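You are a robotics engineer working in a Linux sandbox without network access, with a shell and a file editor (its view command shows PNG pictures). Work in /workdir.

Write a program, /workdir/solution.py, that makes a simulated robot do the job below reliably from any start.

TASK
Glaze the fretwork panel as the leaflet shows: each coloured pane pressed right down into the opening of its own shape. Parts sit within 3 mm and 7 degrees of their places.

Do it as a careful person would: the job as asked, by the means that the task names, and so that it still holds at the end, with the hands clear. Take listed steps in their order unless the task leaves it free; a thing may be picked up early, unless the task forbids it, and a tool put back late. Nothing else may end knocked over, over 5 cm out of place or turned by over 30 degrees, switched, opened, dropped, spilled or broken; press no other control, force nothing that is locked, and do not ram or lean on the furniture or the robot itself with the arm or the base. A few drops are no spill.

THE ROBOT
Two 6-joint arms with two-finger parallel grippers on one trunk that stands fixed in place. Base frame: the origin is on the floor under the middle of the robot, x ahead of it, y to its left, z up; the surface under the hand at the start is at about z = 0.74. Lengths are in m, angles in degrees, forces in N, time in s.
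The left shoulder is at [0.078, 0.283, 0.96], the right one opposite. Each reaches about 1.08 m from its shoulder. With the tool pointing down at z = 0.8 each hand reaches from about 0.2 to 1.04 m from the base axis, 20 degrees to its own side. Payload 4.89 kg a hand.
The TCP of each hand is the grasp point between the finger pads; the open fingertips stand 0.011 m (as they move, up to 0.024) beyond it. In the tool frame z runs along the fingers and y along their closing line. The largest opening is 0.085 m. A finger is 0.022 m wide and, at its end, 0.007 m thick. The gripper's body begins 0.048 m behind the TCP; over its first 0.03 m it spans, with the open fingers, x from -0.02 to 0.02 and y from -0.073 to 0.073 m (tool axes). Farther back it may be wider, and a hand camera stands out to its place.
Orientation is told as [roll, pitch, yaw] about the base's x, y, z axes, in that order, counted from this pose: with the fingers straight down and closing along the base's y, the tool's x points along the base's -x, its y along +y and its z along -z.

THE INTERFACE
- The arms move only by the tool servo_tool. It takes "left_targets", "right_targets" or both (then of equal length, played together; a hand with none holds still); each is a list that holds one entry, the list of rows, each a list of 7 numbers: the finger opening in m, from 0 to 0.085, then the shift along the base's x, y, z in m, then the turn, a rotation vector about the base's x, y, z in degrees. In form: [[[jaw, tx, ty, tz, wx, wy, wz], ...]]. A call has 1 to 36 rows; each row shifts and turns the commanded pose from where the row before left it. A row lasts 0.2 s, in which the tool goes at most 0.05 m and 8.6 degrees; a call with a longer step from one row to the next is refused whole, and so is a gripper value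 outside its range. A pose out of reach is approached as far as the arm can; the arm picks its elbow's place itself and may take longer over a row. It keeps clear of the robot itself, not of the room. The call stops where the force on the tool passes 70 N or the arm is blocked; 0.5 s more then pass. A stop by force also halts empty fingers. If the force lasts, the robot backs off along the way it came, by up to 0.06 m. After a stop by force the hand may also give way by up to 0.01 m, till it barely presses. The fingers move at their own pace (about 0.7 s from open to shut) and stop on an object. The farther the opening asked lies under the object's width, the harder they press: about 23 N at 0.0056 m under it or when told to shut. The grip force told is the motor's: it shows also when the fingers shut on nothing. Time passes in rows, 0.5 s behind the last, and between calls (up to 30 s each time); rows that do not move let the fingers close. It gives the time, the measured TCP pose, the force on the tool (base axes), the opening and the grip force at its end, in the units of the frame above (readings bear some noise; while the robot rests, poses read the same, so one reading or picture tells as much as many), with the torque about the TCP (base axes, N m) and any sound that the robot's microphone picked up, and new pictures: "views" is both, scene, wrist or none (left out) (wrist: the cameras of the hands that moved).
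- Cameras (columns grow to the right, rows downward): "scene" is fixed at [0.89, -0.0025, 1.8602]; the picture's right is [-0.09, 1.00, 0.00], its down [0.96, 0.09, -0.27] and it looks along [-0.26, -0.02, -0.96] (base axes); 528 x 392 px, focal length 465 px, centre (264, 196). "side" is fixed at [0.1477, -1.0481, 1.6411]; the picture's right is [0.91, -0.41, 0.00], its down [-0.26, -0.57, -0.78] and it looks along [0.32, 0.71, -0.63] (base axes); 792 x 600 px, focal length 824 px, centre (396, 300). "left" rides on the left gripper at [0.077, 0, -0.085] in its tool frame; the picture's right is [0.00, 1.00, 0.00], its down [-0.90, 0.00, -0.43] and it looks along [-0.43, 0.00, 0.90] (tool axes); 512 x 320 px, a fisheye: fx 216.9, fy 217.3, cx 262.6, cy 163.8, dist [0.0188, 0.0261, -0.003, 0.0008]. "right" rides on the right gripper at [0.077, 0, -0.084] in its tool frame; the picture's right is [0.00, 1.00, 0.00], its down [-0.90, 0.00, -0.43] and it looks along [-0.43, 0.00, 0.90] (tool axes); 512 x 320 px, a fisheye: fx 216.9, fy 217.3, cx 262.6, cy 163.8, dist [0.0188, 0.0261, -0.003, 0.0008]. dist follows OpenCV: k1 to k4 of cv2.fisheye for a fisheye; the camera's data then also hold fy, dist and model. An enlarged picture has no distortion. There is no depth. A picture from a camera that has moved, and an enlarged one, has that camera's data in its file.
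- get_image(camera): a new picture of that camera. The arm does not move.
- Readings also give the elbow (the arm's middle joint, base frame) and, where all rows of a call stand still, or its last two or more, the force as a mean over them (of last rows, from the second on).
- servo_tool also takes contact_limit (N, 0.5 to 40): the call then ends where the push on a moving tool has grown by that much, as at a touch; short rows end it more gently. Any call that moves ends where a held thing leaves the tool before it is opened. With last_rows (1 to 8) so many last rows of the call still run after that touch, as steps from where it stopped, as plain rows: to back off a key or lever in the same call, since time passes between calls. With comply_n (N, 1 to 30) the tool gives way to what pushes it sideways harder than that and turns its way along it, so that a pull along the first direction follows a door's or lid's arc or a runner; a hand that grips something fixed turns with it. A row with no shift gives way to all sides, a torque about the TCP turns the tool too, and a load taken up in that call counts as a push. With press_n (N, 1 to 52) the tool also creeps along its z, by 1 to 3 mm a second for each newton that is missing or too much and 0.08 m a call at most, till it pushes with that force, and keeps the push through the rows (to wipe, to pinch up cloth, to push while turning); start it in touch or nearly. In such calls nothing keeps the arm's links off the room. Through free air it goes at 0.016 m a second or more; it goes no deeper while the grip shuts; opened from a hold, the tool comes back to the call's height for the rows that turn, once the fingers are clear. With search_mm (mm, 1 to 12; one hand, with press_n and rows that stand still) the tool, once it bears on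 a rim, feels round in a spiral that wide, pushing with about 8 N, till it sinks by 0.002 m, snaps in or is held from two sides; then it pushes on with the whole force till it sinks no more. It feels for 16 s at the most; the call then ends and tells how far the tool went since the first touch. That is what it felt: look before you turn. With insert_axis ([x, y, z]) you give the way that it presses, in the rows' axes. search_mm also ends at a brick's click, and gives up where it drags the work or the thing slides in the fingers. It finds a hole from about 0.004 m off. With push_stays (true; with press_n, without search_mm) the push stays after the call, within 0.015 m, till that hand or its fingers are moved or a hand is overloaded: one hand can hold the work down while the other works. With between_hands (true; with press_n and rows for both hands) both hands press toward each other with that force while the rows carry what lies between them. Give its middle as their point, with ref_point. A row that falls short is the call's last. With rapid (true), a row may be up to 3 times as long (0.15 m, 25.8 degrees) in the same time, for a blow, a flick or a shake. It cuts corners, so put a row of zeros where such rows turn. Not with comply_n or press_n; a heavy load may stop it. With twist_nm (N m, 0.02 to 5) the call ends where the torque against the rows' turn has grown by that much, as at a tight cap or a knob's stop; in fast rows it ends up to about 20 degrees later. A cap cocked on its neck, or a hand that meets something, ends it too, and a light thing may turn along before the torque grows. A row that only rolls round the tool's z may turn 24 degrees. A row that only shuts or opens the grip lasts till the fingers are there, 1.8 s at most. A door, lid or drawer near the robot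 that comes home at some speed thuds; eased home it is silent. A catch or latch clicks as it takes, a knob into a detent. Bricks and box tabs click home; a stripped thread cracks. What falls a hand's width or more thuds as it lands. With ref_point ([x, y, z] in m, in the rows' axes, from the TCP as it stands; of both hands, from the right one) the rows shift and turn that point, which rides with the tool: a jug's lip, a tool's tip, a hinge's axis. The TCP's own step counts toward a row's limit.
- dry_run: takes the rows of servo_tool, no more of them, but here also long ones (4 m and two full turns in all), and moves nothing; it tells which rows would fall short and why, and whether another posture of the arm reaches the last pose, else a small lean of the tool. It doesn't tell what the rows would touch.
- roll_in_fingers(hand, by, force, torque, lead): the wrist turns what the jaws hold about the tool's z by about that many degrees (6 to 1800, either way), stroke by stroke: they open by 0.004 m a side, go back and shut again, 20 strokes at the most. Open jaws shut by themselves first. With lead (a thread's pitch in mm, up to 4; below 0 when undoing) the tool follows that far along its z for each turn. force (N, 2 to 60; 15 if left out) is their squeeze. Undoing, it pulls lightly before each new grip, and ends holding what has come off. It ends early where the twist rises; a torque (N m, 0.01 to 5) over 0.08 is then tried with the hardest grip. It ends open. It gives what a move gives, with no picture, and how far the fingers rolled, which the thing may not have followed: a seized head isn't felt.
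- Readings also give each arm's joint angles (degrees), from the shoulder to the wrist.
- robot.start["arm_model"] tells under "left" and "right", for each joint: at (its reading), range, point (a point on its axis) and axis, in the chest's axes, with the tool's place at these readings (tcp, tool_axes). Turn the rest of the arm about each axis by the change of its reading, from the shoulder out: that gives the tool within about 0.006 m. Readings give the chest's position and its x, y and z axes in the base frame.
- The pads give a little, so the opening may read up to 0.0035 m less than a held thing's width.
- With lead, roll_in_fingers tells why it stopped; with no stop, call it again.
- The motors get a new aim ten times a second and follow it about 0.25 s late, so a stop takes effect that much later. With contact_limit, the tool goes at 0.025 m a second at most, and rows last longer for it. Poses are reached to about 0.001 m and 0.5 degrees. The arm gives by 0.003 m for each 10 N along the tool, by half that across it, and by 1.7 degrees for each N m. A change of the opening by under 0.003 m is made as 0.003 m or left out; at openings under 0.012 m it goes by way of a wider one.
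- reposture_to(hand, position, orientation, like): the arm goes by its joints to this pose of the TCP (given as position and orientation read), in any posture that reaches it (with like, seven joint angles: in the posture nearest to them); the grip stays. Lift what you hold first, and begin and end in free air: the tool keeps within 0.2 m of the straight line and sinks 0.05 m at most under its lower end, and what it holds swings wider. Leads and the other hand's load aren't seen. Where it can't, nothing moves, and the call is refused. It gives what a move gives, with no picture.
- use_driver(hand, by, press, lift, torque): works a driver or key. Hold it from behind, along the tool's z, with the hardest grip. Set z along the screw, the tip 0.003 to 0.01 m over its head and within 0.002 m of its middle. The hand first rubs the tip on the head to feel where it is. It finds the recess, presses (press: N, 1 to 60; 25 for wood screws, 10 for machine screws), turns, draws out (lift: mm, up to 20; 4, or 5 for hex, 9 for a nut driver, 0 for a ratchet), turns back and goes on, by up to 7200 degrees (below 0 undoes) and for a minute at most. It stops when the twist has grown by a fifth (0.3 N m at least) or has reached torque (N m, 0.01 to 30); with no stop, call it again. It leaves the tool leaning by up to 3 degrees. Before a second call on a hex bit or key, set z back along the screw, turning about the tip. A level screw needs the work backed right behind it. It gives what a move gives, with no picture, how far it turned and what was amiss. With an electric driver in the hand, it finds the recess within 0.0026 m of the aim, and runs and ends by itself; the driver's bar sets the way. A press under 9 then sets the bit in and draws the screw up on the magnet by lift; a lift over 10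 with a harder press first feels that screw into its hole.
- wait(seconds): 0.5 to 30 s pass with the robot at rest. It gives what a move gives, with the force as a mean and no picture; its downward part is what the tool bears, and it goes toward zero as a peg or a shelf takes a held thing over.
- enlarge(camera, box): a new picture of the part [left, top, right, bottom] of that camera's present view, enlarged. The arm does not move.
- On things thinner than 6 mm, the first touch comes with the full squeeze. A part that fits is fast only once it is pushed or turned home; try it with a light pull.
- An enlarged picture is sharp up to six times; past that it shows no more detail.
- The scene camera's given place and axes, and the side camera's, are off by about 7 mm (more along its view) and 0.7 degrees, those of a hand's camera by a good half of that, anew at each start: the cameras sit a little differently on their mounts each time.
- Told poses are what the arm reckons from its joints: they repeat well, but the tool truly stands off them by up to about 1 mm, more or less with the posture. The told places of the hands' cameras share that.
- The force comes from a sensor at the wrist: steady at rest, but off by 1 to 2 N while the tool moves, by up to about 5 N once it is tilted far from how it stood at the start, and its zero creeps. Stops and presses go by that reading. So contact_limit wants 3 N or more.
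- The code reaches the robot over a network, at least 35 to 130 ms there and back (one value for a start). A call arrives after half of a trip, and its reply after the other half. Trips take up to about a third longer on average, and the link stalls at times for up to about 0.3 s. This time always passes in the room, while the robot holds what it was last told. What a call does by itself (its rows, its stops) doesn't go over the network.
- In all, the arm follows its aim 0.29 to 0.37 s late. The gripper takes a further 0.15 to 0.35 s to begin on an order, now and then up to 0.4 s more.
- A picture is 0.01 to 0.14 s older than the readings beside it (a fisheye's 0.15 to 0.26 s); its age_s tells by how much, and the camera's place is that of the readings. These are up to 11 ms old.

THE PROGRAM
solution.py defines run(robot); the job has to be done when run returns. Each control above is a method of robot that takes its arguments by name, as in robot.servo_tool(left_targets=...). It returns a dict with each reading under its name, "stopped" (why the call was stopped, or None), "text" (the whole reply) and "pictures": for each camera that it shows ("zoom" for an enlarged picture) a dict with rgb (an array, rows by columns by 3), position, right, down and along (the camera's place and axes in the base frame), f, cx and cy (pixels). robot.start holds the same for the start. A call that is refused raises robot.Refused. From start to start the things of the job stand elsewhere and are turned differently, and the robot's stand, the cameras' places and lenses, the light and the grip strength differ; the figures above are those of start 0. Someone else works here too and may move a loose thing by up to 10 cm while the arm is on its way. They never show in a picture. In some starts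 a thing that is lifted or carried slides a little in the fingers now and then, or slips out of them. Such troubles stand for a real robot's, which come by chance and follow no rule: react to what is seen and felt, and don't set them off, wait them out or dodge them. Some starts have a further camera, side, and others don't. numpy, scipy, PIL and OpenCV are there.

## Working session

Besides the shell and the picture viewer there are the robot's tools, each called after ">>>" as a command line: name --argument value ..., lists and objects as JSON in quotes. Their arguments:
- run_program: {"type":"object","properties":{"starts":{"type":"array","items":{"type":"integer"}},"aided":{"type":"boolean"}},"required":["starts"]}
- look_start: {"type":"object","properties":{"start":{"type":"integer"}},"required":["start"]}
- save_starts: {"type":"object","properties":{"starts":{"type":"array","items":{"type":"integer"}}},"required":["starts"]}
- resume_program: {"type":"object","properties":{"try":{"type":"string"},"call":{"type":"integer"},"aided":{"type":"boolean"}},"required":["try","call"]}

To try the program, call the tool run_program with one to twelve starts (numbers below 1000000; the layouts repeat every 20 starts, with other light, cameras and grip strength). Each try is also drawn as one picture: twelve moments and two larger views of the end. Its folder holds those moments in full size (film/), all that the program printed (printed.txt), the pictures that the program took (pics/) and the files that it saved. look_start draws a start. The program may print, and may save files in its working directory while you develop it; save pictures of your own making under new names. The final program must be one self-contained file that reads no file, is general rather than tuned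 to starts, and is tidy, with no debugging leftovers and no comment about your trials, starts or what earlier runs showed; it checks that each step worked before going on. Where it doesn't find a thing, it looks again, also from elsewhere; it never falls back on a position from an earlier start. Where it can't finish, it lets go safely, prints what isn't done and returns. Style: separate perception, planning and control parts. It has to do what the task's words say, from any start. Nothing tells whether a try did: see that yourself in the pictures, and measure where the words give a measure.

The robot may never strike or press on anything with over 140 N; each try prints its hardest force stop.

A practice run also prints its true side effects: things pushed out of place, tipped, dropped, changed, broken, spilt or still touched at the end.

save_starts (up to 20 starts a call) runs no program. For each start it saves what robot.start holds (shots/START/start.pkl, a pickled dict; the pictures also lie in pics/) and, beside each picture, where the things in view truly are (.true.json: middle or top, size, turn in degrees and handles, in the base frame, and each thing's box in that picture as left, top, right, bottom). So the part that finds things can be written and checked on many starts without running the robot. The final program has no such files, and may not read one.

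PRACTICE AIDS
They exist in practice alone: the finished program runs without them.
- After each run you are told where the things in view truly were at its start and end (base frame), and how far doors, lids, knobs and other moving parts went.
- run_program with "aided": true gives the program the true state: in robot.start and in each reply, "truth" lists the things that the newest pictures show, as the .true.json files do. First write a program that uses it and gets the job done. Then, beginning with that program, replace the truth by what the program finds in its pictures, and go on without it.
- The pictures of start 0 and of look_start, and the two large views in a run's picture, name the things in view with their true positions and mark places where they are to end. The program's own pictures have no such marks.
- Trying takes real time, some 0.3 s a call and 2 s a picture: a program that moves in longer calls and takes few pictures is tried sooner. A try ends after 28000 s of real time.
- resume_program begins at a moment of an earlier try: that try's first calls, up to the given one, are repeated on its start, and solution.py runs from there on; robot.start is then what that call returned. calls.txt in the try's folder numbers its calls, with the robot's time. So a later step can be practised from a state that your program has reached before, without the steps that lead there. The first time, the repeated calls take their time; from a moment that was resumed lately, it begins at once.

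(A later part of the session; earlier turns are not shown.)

>>> run_program --starts '[110,112]' --aided true

```text
start 110: the program ran to its end; ended at 1773 s after 803 calls; force stops 0; side effects: none; picture: runs/014_start110/film.png
truly, at the start (base frame, m): fretwork panel middle [0.664, -0.093, 0.752], turned -162.0 degrees; blue pane middle [0.725, -0.314, 0.75], turned -148.0 degrees; yellow pane middle [0.898, -0.419, 0.75], turned 20.0 degrees; teal pane middle [0.513, -0.378, 0.75], turned -81.0 degrees; pink pane middle [0.648, 0.24, 0.75], turned -128.0 degrees; teal pane middle [0.736, -0.421, 0.75], turned -58.0 degrees; pink pane middle [0.685, 0.333, 0.75], turned -24.0 degrees; blue pane middle [0.827, -0.334, 0.75], turned -2.0 degrees; yellow pane middle [0.525, -0.499, 0.75], turned 152.0 degrees; yellow pane middle [0.597, 0.14, 0.75], turned -45.0 degrees; blue pane middle [0.789, 0.244, 0.75], turned -46.0 degrees; pink pane middle [0.946, 0.192, 0.75], turned -148.0 degrees; teal pane middle [0.837, 0.123, 0.75], turned -135.0 degrees; pink pane middle [0.82, -0.561, 0.75], turned -148.0 degrees; teal pane middle [0.807, 0.341, 0.75], turned -116.0 degrees; yellow pane middle [0.727, 0.13, 0.75], turned -123.0 degrees
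truly, at the end (base frame, m): fretwork panel middle [0.664, -0.093, 0.752], turned -162.0 degrees; blue pane middle [0.735, 0.016, 0.766], turned -162.0 degrees; yellow pane middle [0.658, -0.009, 0.766], turned -162.0 degrees; teal pane middle [0.581, -0.028, 0.766], turned -162.0 degrees; pink pane middle [0.524, -0.044, 0.766], turned -163.0 degrees; teal pane middle [0.753, -0.034, 0.766], turned -163.0 degrees; pink pane middle [0.673, -0.064, 0.766], turned -163.0 degrees; blue pane middle [0.605, -0.087, 0.766], turned -162.0 degrees; yellow pane middle [0.547, -0.1, 0.766], turned -163.0 degrees; yellow pane middle [0.779, -0.104, 0.766], turned -163.0 degrees; blue pane middle [0.706, -0.101, 0.766], turned -163.0 degrees; pink pane middle [0.634, -0.138, 0.766], turned -162.0 degrees; teal pane middle [0.565, -0.16, 0.766], turned -163.0 degrees; pink pane middle [0.802, -0.139, 0.766], turned -162.0 degrees; teal pane middle [0.737, -0.156, 0.766], turned -163.0 degrees; yellow pane middle [0.667, -0.174, 0.766], turned -162.0 degrees
The blue pane of step 2: injected lay.
The yellow pane of step 2: the panel isn't where it was.
The teal pane of step 2: injected lay.
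The pink pane of step 2: injected lay.
The teal pane of step 3: injected lay.
The blue pane of step 3: injected lay.
The yellow pane of step 3: injected lay.
The yellow pane of step 4: injected lay.
The blue pane of step 4: the panel isn't where it was.
The pink pane of step 4: injected lay.
The pink pane of step 5: injected lay.
The yellow pane of step 5: injected lay.
The blue pane of step 5: the panel isn't where it was.
The blue pane of step 5: stopped in row 5 (right hand): the held thing left the tool; the commanded pose is now the measured one.
All panes are pressed into their openings.

start 112: the program ran to its end; ended at 1866 s after 890 calls; force stops 0; side effects: none; picture: runs/014_start112/film.png
truly, at the start (base frame, m): fretwork panel middle [0.647, -0.105, 0.752], turned -92.0 degrees; blue pane middle [0.675, -0.314, 0.75], turned -148.0 degrees; yellow pane middle [0.765, -0.452, 0.75], turned -102.0 degrees; teal pane middle [0.577, -0.405, 0.75], turned -98.0 degrees; pink pane middle [0.452, 0.148, 0.75], turned -116.0 degrees; teal pane middle [0.66, -0.409, 0.75], turned -84.0 degrees; pink pane middle [0.561, 0.352, 0.75], turned -66.0 degrees; blue pane middle [0.793, -0.325, 0.75], turned -33.0 degrees; yellow pane middle [0.501, -0.454, 0.75], turned -105.0 degrees; yellow pane middle [0.531, 0.147, 0.75], turned -63.0 degrees; blue pane middle [0.685, 0.213, 0.75], turned -68.0 degrees; pink pane middle [0.78, 0.27, 0.75], turned -139.0 degrees; teal pane middle [0.809, 0.149, 0.75], turned -156.0 degrees; pink pane middle [0.767, -0.587, 0.75], turned -151.0 degrees; teal pane middle [0.668, 0.325, 0.75], turned -136.0 degrees; yellow pane middle [0.672, 0.116, 0.75], turned -112.0 degrees
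truly, at the end (base frame, m): fretwork panel middle [0.647, -0.105, 0.752], turned -92.0 degrees; blue pane middle [0.566, -0.002, 0.766], turned -92.0 degrees; yellow pane middle [0.564, -0.083, 0.766], turned -92.0 degrees; teal pane middle [0.558, -0.162, 0.766], turned -91.0 degrees; pink pane middle [0.553, -0.221, 0.766], turned -92.0 degrees; teal pane middle [0.622, -0.002, 0.766], turned -93.0 degrees; pink pane middle [0.621, -0.087, 0.766], turned -92.0 degrees; blue pane middle [0.622, -0.16, 0.766], turned -92.0 degrees; yellow pane middle [0.614, -0.218, 0.766], turned -92.0 degrees; yellow pane middle [0.694, 0.0, 0.766], turned -91.0 degrees; blue pane middle [0.669, -0.068, 0.766], turned -92.0 degrees; pink pane middle [0.68, -0.148, 0.766], turned -91.0 degrees; teal pane middle [0.676, -0.219, 0.766], turned -92.0 degrees; pink pane middle [0.736, 0.009, 0.766], turned -92.0 degrees; teal pane middle [0.728, -0.058, 0.766], turned -92.0 degrees; yellow pane middle [0.724, -0.128, 0.766], turned -92.0 degrees
The blue pane of step 2: injected lay.
The yellow pane of step 2: the panel isn't where it was.
The teal pane of step 2: injected lay.
The pink pane of step 2: injected lay.
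The pink pane of step 2: stopped in row 9 (right hand): the held thing left the tool; the commanded pose is now the measured one.
The teal pane of step 3: injected lay.
The blue pane of step 3: stopped in row 5 (left hand): the held thing left the tool; the commanded pose is now the measured one.
The blue pane of step 3: injected lay.
The yellow pane of step 3: injected lay.
The yellow pane of step 4: stopped in row 5 (right hand): the held thing left the tool; the commanded pose is now the measured one.
The yellow pane of step 4: stopped in row 5 (right hand): the held thing left the tool; the commanded pose is now the measured one.
The blue pane of step 4: the panel isn't where it was.
The pink pane of step 4: injected lay.
The pink pane of step 5: injected lay.
The yellow pane of step 5: injected lay.
The blue pane of step 5: the panel isn't where it was.
All panes are pressed into their openings.
```

```bash
cd /workdir; python dev/story.py runs/014_*; grep -h -A14 "plan_drag" runs/014_start110/trace.txt | cut -c1-135 | head -34; grep -h "plan_drag\|fit_stray" runs/014_*/trace.txt | cut -c1-110
```

```text
== runs/014_start110
#0 P(r) INJ DRAG s ex0.94/z20/t0 P(r) 
#1 P(r) INJ SET(the panel isn't where it was) panel0.83 s ex0.87/z21/t0 P(r) 
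#2 P(l) INJ DRAG s ex0.93/z20/t0 P(r) 
#3 P(r) INJ DRAG s ex0.88/z20/t0 P(r) 
#4 P(l) INJ DRAG s ex0.79/z19/t2 P(r) 
#6 P(l) INJ DRAG s ex0.95/z20/t0 P(l) 
#7 P(l) INJ DRAG s ex0.88/z20/t0 P(r) 
#8 P(r) INJ DRAG s ex0.80/z21/t0 P(l) 
#9 P(r) INJ SET(the panel isn't where it was) panel0.75 s ex0.96/z19/t0 P(r) 
#10 P(l) INJ DRAG s ex0.86/z20/t0 P(r) 
#12 P(l) INJ DRAG s ex0.80/z20/t0 P(r) 
#14 P(r) INJ DRAG s ex0.90/z19/t0 P(r) 
#15 P(r) INJ SET(the panel isn't where it was) panel0.67 s ex0.91/z20/t1 P(r) SET(stopped in row 5 (right hand): the held thing left the tool;) s ex0.93/z20/t1 P(r) inspect 
== runs/014_start112
#0 P(r) INJ DRAG s ex0.95/z20/t0 P(r) 
#1 P(l) INJ SET(the panel isn't where it was) panel0.82 s ex0.73/z20/t0 P(l) 
#2 P(l) INJ DRAG s ex0.93/z20/t0 P(r) 
#3 P(r) INJ DRAG s ex0.70/z20/t1 P(r) SET(stopped in row 9 (right hand): the held thing left the tool;) s ex0.93/z16/t92 P(l>t45) ly0.57 s ex0.73/z21/t0 P(l) 
#4 P(l) INJ DRAG s ex0.92/z20/t1 P(r) 
#6 P(l) SET(stopped in row 5 (left hand): the held thing left the tool; ) s ex0.96/z20/t0 P(l) INJ DRAG s ex0.90/z20/t1 P(r) 
#7 P(l) INJ s ex0.74/z20/t1 DRAG s ex0.77/z20/t0 P(l) 
#8 P(r) SET(stopped in row 5 (right hand): the held thing left the tool;) s ex0.75/z20/t0 P(r) SET(stopped in row 5 (right hand): the held thing left the tool;) s ex0.75/z20/t0 P(r) 
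#9 P(r) INJ SET(the panel isn't where it was) panel0.73 s ex0.96/z20/t0 P(r) 
#10 P(l) INJ DRAG s ex0.68/z21/t0 P(l) 
#12 P(r) INJ DRAG s ex0.78/z20/t0 P(r) 
#14 P(r) INJ DRAG s ex0.80/z21/t0 P(r) 
#15 P(r) INJ SET(the panel isn't where it was) panel0.66 s ex0.93/z20/t0 P(r) inspect SET-doubt#10 
    plan_drag ('right', '(0.8573 -0.1006 0.7831 y0.0 t15.0)', [-0.002, 0.06, 0.0])
  slide
      call 65 r rows 9 cl None t 148.4 [0.8575, -0.1002, 0.8391] [0.1, -14.8, -0.1] F [-0.2, 0.2, 1.1] gap 0.0
      call 66 r rows 5 cl None t 150.2 [0.8575, -0.1002, 0.839] [0.1, -14.8, -0.1] F [-0.3, 0.3, 1.0] gap 0.0
      call 67 r rows 4 cl None t 151.7 [0.8663, -0.1012, 0.7947] [0.1, -14.8, -0.1] F [-0.4, 0.2, 0.5] gap 0.0
      call 68 r rows 22 cl 5 t 153.9 [0.8667, -0.1011, 0.7855] [0.1, -14.8, -0.1] F [-0.4, 0.5, 1.1] gap 0.0 stopped in row 8 (right ha
    touch right 0.1
      call 69 r rows 16 cl None t 157.9 [0.8635, -0.0411, 0.7854] [0.0, -15.0, -0.1] F [-1.0, -0.3, 0.8] gap 0.0
      call 70 r rows 5 cl None t 159.7 [0.8639, -0.0412, 0.8405] [0.0, -15.0, -0.1] F [-0.4, 0.1, 0.0] gap 0.0
  advance blue pane of step 2 #0
  locate blue pane of step 2 #0
  view_panel
      call 71 r rows 8 cl None t 162.0 [0.7012, -0.081, 0.9453] [0.1, 0.0, 17.1] F [-0.2, 0.3, 0.1] gap 0.0853
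      call 72 enlarge {'camera': 'right', 'box': [162, 0, 359, 197]}
    fit_panel share 1.00 n 1498 (0.6645 -0.0944 0.7621 y-162.8 t0.0) moved [-0.3  1.7 -0.6] -0.1 0.0
--
    plan_drag ('left', '(0.8220 0.0671 0.7839 y-30.0 t0.0)', [0.027, -0.042, 0.0])
  slide
      call 168 l rows 13 cl None t 364.5 [0.8216, 0.0667, 0.839] [0.0, 0.0, -30.3] F [-0.3, -0.1, -0.5] gap 0.0
      call 169 l rows 5 cl None t 366.3 [0.8216, 0.0667, 0.839] [0.0, 0.0, -30.3] F [-0.5, 0.1, -0.2] gap 0.0
      call 170 l rows 5 cl None t 368.0 [0.8223, 0.0669, 0.7942] [0.0, 0.0, -30.3] F [-0.9, -0.1, 0.1] gap 0.0
      call 171 l rows 23 cl 5 t 370.4 [0.8224, 0.0669, 0.7838] [0.0, 0.0, -30.3] F [0.0, -0.7, 0.3] gap 0.0 stopped in row 9 (left hand
    touch left -0.1
      call 172 l rows 13 cl None t 373.8 [0.8494, 0.0249, 0.7837] [0.0, 0.0, -30.3] F [-1.0, -0.1, -0.3] gap 0.0
      call 173 l rows 5 cl None t 375.6 [0.8494, 0.0252, 0.8386] [0.0, 0.0, -30.3] F [-0.7, -0.2, -0.5] gap 0.0
  advance teal pane of step 2 #2
  locate teal pane of step 2 #2
  view_panel
      call 174 l rows 18 cl None t 379.9 [0.4189, 0.5498, 1.0795] [-0.3, -0.1, 19.8] F [0.1, -0.6, -0.3] gap 0.0
      call 175 r rows 18 cl None t 384.3 [0.7018, -0.0828, 0.9456] [-0.2, 0.3, 17.1] F [-0.5, -0.3, 0.4] gap 0.0853
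      call 176 enlarge {'camera': 'right', 'box': [164, 0, 360, 198]}
--
    plan_drag ('right', '(0.7375 -0.2512 0.7839 y0.0 t0.0)', [0.038, 0.012, 0.0])
  slide
    plan_drag ('right', '(0.8573 -0.1006 0.7831 y0.0 t15.0)', [-0.002, 0.06, 0.0])
    fit_stray 0.94 (0.8626 -0.0410 0.7597 y145.4 t0.9)
    fit_stray 0.87 (0.7338 0.1310 0.7611 y-123.7 t0.2)
    plan_drag ('left', '(0.8220 0.0671 0.7839 y-30.0 t0.0)', [0.027, -0.042, 0.0])
    fit_stray 0.93 (0.8498 0.0251 0.7605 y67.9 t0.2)
    plan_drag ('right', '(0.7375 -0.2512 0.7839 y0.0 t0.0)', [0.038, 0.012, 0.0])
    fit_stray 0.88 (0.7758 -0.2389 0.7595 y22.0 t0.4)
    plan_drag ('right', '(0.4753 -0.0812 0.7839 y30.0 t0.0)', [-0.02, -0.022, 0.0])
    fit_stray 0.79 (0.4558 -0.1034 0.7591 y118.2 t2.0)
    plan_drag ('left', '(0.7925 0.0816 0.7839 y0.0 t0.0)', [0.029, 0.009, 0.0])
    fit_stray 0.95 (0.8214 0.0918 0.7602 y125.3 t0.3)
    plan_drag ('right', '(0.6366 -0.2671 0.7839 y0.0 t0.0)', [0.001, -0.03, 0.0])
    fit_stray 0.88 (0.6385 -0.2982 0.7596 y51.5 t0.2)
    plan_drag ('left', '(0.8120 0.0380 0.7839 y-30.0 t0.0)', [0.014, 0.027, 0.0])
    fit_stray 0.80 (0.8248 0.0661 0.7608 y-156.4 t0.4)
    fit_stray 0.96 (0.8280 -0.3392 0.7592 y-2.8 t0.8)
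    plan_drag ('right', '(0.5296 -0.2402 0.7839 y0.0 t0.0)', [-0.029, -0.009, 0.0])
    fit_stray 0.86 (0.5018 -0.2494 0.7597 y114.8 t0.8)
    plan_drag ('right', '(0.6621 -0.2423 0.7839 y0.0 t0.0)', [-0.014, -0.027, 0.0])
    fit_stray 0.80 (0.6483 -0.2697 0.7599 y7.4 t0.9)
    plan_drag ('right', '(0.8739 -0.1259 0.7839 y0.0 t0.0)', [0.01, -0.24, 0.0])
    fit_stray 0.90 (0.8847 -0.3660 0.7591 y125.9 t0.4)
    fit_stray 0.91 (0.7216 -0.3112 0.7595 y-148.2 t1.5)
    fit_stray 0.93 (0.7008 -0.2899 0.7597 y-149.4 t1.0)
    plan_drag ('right', '(0.5897 -0.2982 0.7839 y0.0 t0.0)', [-0.078, -0.018, 0.0])
    fit_stray 0.95 (0.5109 -0.3169 0.7599 y-83.6 t0.8)
    fit_stray 0.73 (0.6779 0.1167 0.7605 y-111.3 t0.7)
    plan_drag ('right', '(0.6065 -0.2868 0.7839 y0.0 t0.0)', [-0.044, -0.024, 0.0])
    fit_stray 0.93 (0.5620 -0.3088 0.7598 y103.8 t0.5)
    plan_drag ('right', '(0.7979 -0.0425 0.7839 y30.0 t0.0)', [0.02, -0.001, 0.0])
    fit_stray 0.70 (0.8175 -0.0415 0.7604 y115.2 t1.0)
    fit_stray 0.93 (0.8078 -0.0012 0.7558 y-31.6 t92.2)
    fit_stray 0.73 (0.6237 0.1409 0.7607 y118.9 t0.8)
    plan_drag ('right', '(0.5138 -0.2734 0.7839 y0.0 t0.0)', [-0.001, -0.03, 0.0])
    fit_stray 0.92 (0.5134 -0.3029 0.7597 y67.8 t1.2)
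    fit_stray 0.96 (0.6640 0.2088 0.7599 y-70.4 t0.6)
    plan_drag ('right', '(0.5667 -0.2786 0.7839 y0.0 t0.0)', [-0.001, -0.02, 0.0])
    fit_stray 0.90 (0.5660 -0.2975 0.7604 y-15.2 t1.2)
    fit_stray 0.74 (0.8038 -0.0778 0.7605 y127.1 t1.0)
    plan_drag ('right', '(0.7984 -0.0810 0.7831 y30.0 t15.0)', [0.005, 0.16, 0.0])
    fit_stray 0.77 (0.8110 0.0813 0.7603 y127.3 t0.6)
    fit_stray 0.75 (0.5301 -0.3761 0.7599 y-93.4 t0.2)
    fit_stray 0.75 (0.5408 -0.3683 0.7604 y-85.1 t0.4)
    fit_stray 0.96 (0.7913 -0.3280 0.7602 y-32.3 t0.7)
    plan_drag ('left', '(0.7746 0.0679 0.7839 y-30.0 t0.0)', [0.001, 0.03, 0.0])
    fit_stray 0.68 (0.7765 0.0983 0.7606 y-35.2 t0.1)
    plan_drag ('right', '(0.7788 -0.2735 0.7839 y0.0 t0.0)', [0.014, -0.026, 0.0])
    fit_stray 0.78 (0.7941 -0.2987 0.7602 y-93.2 t0.8)
    plan_drag ('left', '(0.7589 0.0802 0.7839 y-30.0 t0.0)', [-0.007, 0.029, 0.0])
    fit_stray 0.80 (0.7522 0.1093 0.7608 y-46.9 t0.3)
    fit_stray 0.93 (0.6717 -0.3118 0.7601 y-147.9 t0.5)
```

```bash
cd /workdir && cat build.sh && wc -l src/*.py && cat src/10_kit.py
```

```text
#!/bin/bash
cd /workdir
cat src/[0-9]*.py > solution.py
[ "$1" = dev ] && cat dev/trace.py >> solution.py
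python -c "import ast;ast.parse(open('solution.py').read())" && wc -l solution.py
  256 src/10_kit.py
  578 src/20_perception.py
  499 src/30_planning.py
  182 src/40_control.py
  395 src/50_job.py
 1910 total
"""Glaze the fretwork panel: set each pane into its own opening and press it home.

Lengths are in metres and angles in degrees.  A pose is a 4 x 4 matrix in the base frame.
"""
from dataclasses import dataclass, field, replace
from functools import cache, partial
from itertools import chain, product
from typing import Callable

import cv2
import numpy as np
from scipy.ndimage import gaussian_filter1d, map_coordinates
from scipy.optimize import least_squares
from scipy.spatial.transform import Rotation

MM = 0.001


# ======================================================================================
# Geometry
# ======================================================================================

def pose_of(place=(0.0, 0.0, 0.0), roll=0.0, pitch=0.0, yaw=0.0):
    pose = np.eye(4)
    pose[:3, :3] = Rotation.from_euler("xyz", [roll, pitch, yaw], degrees=True).as_matrix()
    pose[:3, 3] = place
    return pose


def small_motion(vector):
    """The pose for a shift (m) and a rotation vector (rad); for a stack of them, a stack."""
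    vector = np.asarray(vector, float)
    pose = np.tile(np.eye(4), (*vector.shape[:-1], 1, 1))
    pose[..., :3, :3] = Rotation.from_rotvec(vector[..., 3:]).as_matrix()
    pose[..., :3, 3] = vector[..., :3]
    return pose


def shifted(pose, by):
    pose = pose.copy()
    pose[:3, 3] += by
    return pose


def raised(pose, by):
    return shifted(pose, (0.0, 0.0, by))


def at_height(pose, height):
    return raised(pose, height - pose[2, 3])


def inverse(pose):
    return np.linalg.inv(pose)


def apply(pose, points):
    """Points moved by a pose; with a stack of poses, a list of points moved by each."""
    place = pose[:3, 3] if pose.ndim == 2 else pose[..., None, :3, 3]
    return np.asarray(points) @ np.swapaxes(pose[..., :3, :3], -1, -2) + place


def at_level(points, z=0.0):
    """Points of the plane as points in space."""
    points = np.asarray(points, float)
    return np.concatenate([points, np.broadcast_to(z, points.shape[:-1])[..., None]], -1)


def unit(vectors):
    return vectors / np.maximum(np.linalg.norm(vectors, axis=-1, keepdims=True), 1e-12)


def wrap(angle):
    return (angle + 180.0) % 360.0 - 180.0


def yaw_of(pose):
    return np.degrees(np.arctan2(pose[1, 0], pose[0, 0]))


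def tilt_of(pose):
    return np.degrees(np.arccos(np.clip(pose[2, 2], -1.0, 1.0)))


def difference(a, b):
    """How far two poses are apart: (distance, angle)."""
    turn = Rotation.from_matrix(a[:3, :3].T @ b[:3, :3]).magnitude()
    return np.linalg.norm(a[:3, 3] - b[:3, 3]), np.degrees(turn)


def is_near(a, b, distance, angle):
    return np.less(difference(a, b), (distance, angle)).all()


def edge_normals(polygon):
    """Outward normals of a counter-clockwise polygon."""
    along = unit(np.roll(polygon, -1, 0) - polygon)
    return np.column_stack([along[:, 1], -along[:, 0]])


def inset(polygon, by):
    normals = edge_normals(polygon)
    offsets = (normals * polygon).sum(1) - by
    return np.array([np.linalg.solve(normals[[i - 1, i]], offsets[[i - 1, i]])
                     for i in range(len(polygon))])


def edge_points(polygon, spacing, trim=0.0):
    """Evenly spaced points on the edges, `trim` short of the corners, and their normals."""
    points, normals = [], []
    for a, b, normal in zip(polygon, np.roll(polygon, -1, 0), edge_normals(polygon)):
        length = np.linalg.norm(b - a)
        count = max(1, round((length - 2 * trim) / spacing))
        steps = trim + (np.arange(count) + 0.5) * (length - 2 * trim) / count
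        points.append(a + np.outer(steps / length, b - a))
        normals.append(np.tile(normal, (count, 1)))
    return np.vstack(points), np.vstack(normals)


def distance_to_polygon(points, polygon):
    """Distance of each point from a convex polygon; below zero inside."""
    edges = np.roll(polygon, -1, 0) - polygon
    offsets = points[:, None, :] - polygon
    share = np.clip((offsets * edges).sum(2) / (edges ** 2).sum(1), 0.0, 1.0)
    distance = np.linalg.norm(offsets - share[..., None] * edges, axis=2).min(1)
    inside = ((offsets * edge_normals(polygon)).sum(2) < 0).all(1)
    return np.where(inside, -distance, distance)


def rectangle(half_x, half_y):
    return np.array([(-1, -1), (1, -1), (1, 1), (-1, 1)]) * (half_x, half_y)


COMPASS = np.column_stack([np.cos(np.radians(np.arange(360))), np.sin(np.radians(np.arange(360)))])


# ======================================================================================
# The kit, as the leaflet draws it
# ======================================================================================

# Steps 2 to 5 of the leaflet, in its order: each pane's colour and the corners of its
# opening, in mm from the middle of the fret as the view "from above" shows it.
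STEPS = (
    (("blue", ((70.0, 80.4), (86.8, 60.7), (136.9, 79.8), (136.9, 106.9), (60.1, 106.9))),
     ("yellow", ((-10.7, 58.4), (-0.6, 46.9), (53.2, 79.7), (43.0, 106.9), (-2.2, 106.9))),
     ("teal", ((-81.5, 89.3), (-61.8, 53.8), (-26.2, 62.5), (-18.5, 106.9), (-80.8, 106.9))),
     ("pink", ((-136.9, 57.9), (-97.5, 91.3), (-96.9, 106.9), (-136.9, 106.9)))),
    (("teal", ((90.1, 23.3), (136.9, 4.5), (136.9, 62.7), (92.0, 45.4))),
     ("pink", ((10.7, 12.4), (25.2, 2.3), (73.9, 22.5), (76.1, 48.5), (61.3, 65.9), (6.7, 32.6))),
     ("blue", ((-68.4, 9.4), (-56.7, -5.7), (-5.7, 12.8), (-9.8, 32.8), (-22.1, 47.0),
               (-59.6, 37.7))),
     ("yellow", ((-136.9, 36.8), (-136.9, 16.1), (-83.3, 15.8), (-74.5, 43.6), (-91.9, 75.0)))),
    (("yellow", ((97.8, -54.0), (105.0, -60.3), (136.9, -53.9), (136.9, -12.8), (89.8, 6.1))),
     ("blue", ((30.3, -49.6), (81.0, -49.9), (73.8, 5.1), (32.0, -12.2))),
     ("pink", ((-51.1, -41.4), (14.1, -50.8), (16.0, -10.9), (2.3, -1.3), (-51.3, -20.8))),
     ("teal", ((-136.9, -57.6), (-67.2, -41.6), (-67.4, -17.9), (-81.3, -0.2), (-136.9, 0.1)))),
    (("pink", ((98.4, -106.9), (136.9, -106.9), (136.9, -70.4), (108.6, -75.9))),
     ("teal", ((26.3, -106.9), (81.4, -106.9), (93.2, -71.5), (87.2, -66.0), (28.1, -65.7))),
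     ("yellow", ((-47.1, -106.9), (10.2, -106.9), (12.0, -66.7), (-50.2, -57.8))),
     ("blue", ((-136.9, -106.9), (-63.2, -106.9), (-66.3, -57.9), (-136.9, -74.0)))),
)
HUES = {"yellow": 48.0, "teal": 170.0, "blue": 226.0, "pink": 335.0}
FRET_HUE = 260.0

FRET = rectangle(145 * MM, 115 * MM)
PANEL = rectangle(151 * MM, 121 * MM)
PANEL_HEIGHT = 23 * MM                        # the panel's frame is the middle of the fret's top
OPENING_DEPTH = 6.5 * MM
PANE_HEIGHT = 20 * MM
PANE_PLAY = 0.75 * MM
PANE_CORNER = 4 * MM
PANE_BEVEL = 1.2 * MM
SEATED_TOP = 13 * MM                          # a seated pane's top over the fret

LEAFLET_WIDTH, LEAFLET_LENGTH, LEAFLET_SLOPE = 0.425, 0.302, 60.5
# The pictures in its lower row, up and to the left from the middle of its lower edge.
LEAFLET_PICTURES = [(rectangle(*half) + middle) * MM for half, middle in (
    ((50, 68), (70, 25)), ((51, 65), (64, -126)), ((36, 47), (58, 152)))]
TABLE_HEIGHT = 0.74                           # roughly; the panel tells it exactly


class Pane:
    """A pane's shape.  Its frame is the middle of its top, turned as the panel when seated."""

    def __init__(self, step, colour, corners):
        self.name = f"{colour} pane of step {step}"
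        self.step, self.colour = step, colour
        self.opening = np.array(corners) * MM
        moments = cv2.moments(np.array(corners, np.float32))
        middle = np.array([moments["m10"], moments["m01"]]) / moments["m00"] * MM
        self.seat = pose_of((*middle, SEATED_TOP))
        # The outline is this polygon grown by the radius of the corners.
        self.core = inset(self.opening, PANE_PLAY + PANE_CORNER) - middle
        self.extent = (self.core @ COMPASS.T).max(0) + PANE_CORNER
        straight, normals = edge_points(self.core, 1 * MM)
        arcs = COMPASS[::15]
        self.normals = np.vstack([normals, arcs])
        self.outline = np.vstack([straight, self.core[(self.core @ arcs.T).argmax(0)]])
        self.outline = self.outline + PANE_CORNER * self.normals

    def body(self, pose, margin=0.0):
        """Points round the corners of this pane's top and foot at `pose`, a margin beyond them."""
        ways = COMPASS[::24]
        rim = self.core[(self.core @ ways.T).argmax(0)] + (PANE_CORNER + margin) * ways
        return apply(pose, np.vstack([at_level(rim), at_level(rim, -PANE_HEIGHT)]))

    def distance(self, pose, points):
        """How far points of the base's x-y plane are from this pane lying at `pose`."""
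        local = apply(inverse(pose), at_level(points, pose[2, 3]))[:, :2]
        return distance_to_polygon(local, self.core) - PANE_CORNER


PANES = [Pane(step, *entry) for step, row in enumerate(STEPS, 2) for entry in row]


# ======================================================================================
# The hand
# ======================================================================================
# Its frame stands at the TCP, with z up the fingers, y along their closing line and the
# camera towards -x.

CAMERA = np.array([-0.077, 0.0, 0.0845])
FINGERS_BEGIN = 4.0       # the angle below a picture's middle at which the fingers show
WIDEST = 0.085
PAD_WIDTH, PAD_THICKNESS = 22 * MM, 6.5 * MM
FINGER_WIDTH, FINGER_THICKNESS = 15 * MM, 13 * MM


def tip_length(gap):
    """How far the fingertips stand beyond the TCP: they swing out as they shut."""
    return np.sqrt(0.0575 ** 2 - (gap / 2 - 0.0055) ** 2) - 0.033


def backed(hand, by):
    """A hand's pose, drawn back along its fingers."""
    return hand @ pose_of((0.0, 0.0, by))


def line_of_sight(angle):
    """The direction `angle` from that of the fingers, away from the camera's side."""
    return np.array([np.sin(np.radians(angle)), 0.0, -np.cos(np.radians(angle))])


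FINGER_SPHERES = 4


def hand_spheres(gap):
    """Spheres that enclose the fingers, then the knuckles, body, wrist and camera."""
    spheres = [(0, side * (gap / 2 + 6 * MM), z, radius)
               for z, radius in ((-0.01, 0.014), (0.018, 0.018)) for side in (-1, 1)]
    spheres += [(0, -0.05, 0.06, 0.026), (0, 0.05, 0.06, 0.026), (0, 0, 0.09, 0.045),
                (0, 0, 0.15, 0.05), (0, 0, 0.2, 0.055), (0, 0, 0.26, 0.065),
                (-0.083, 0, 0.095, 0.034), (-0.05, 0, 0.12, 0.03)]
    return np.array(spheres)[:, :3], np.array(spheres)[:, 3]
```

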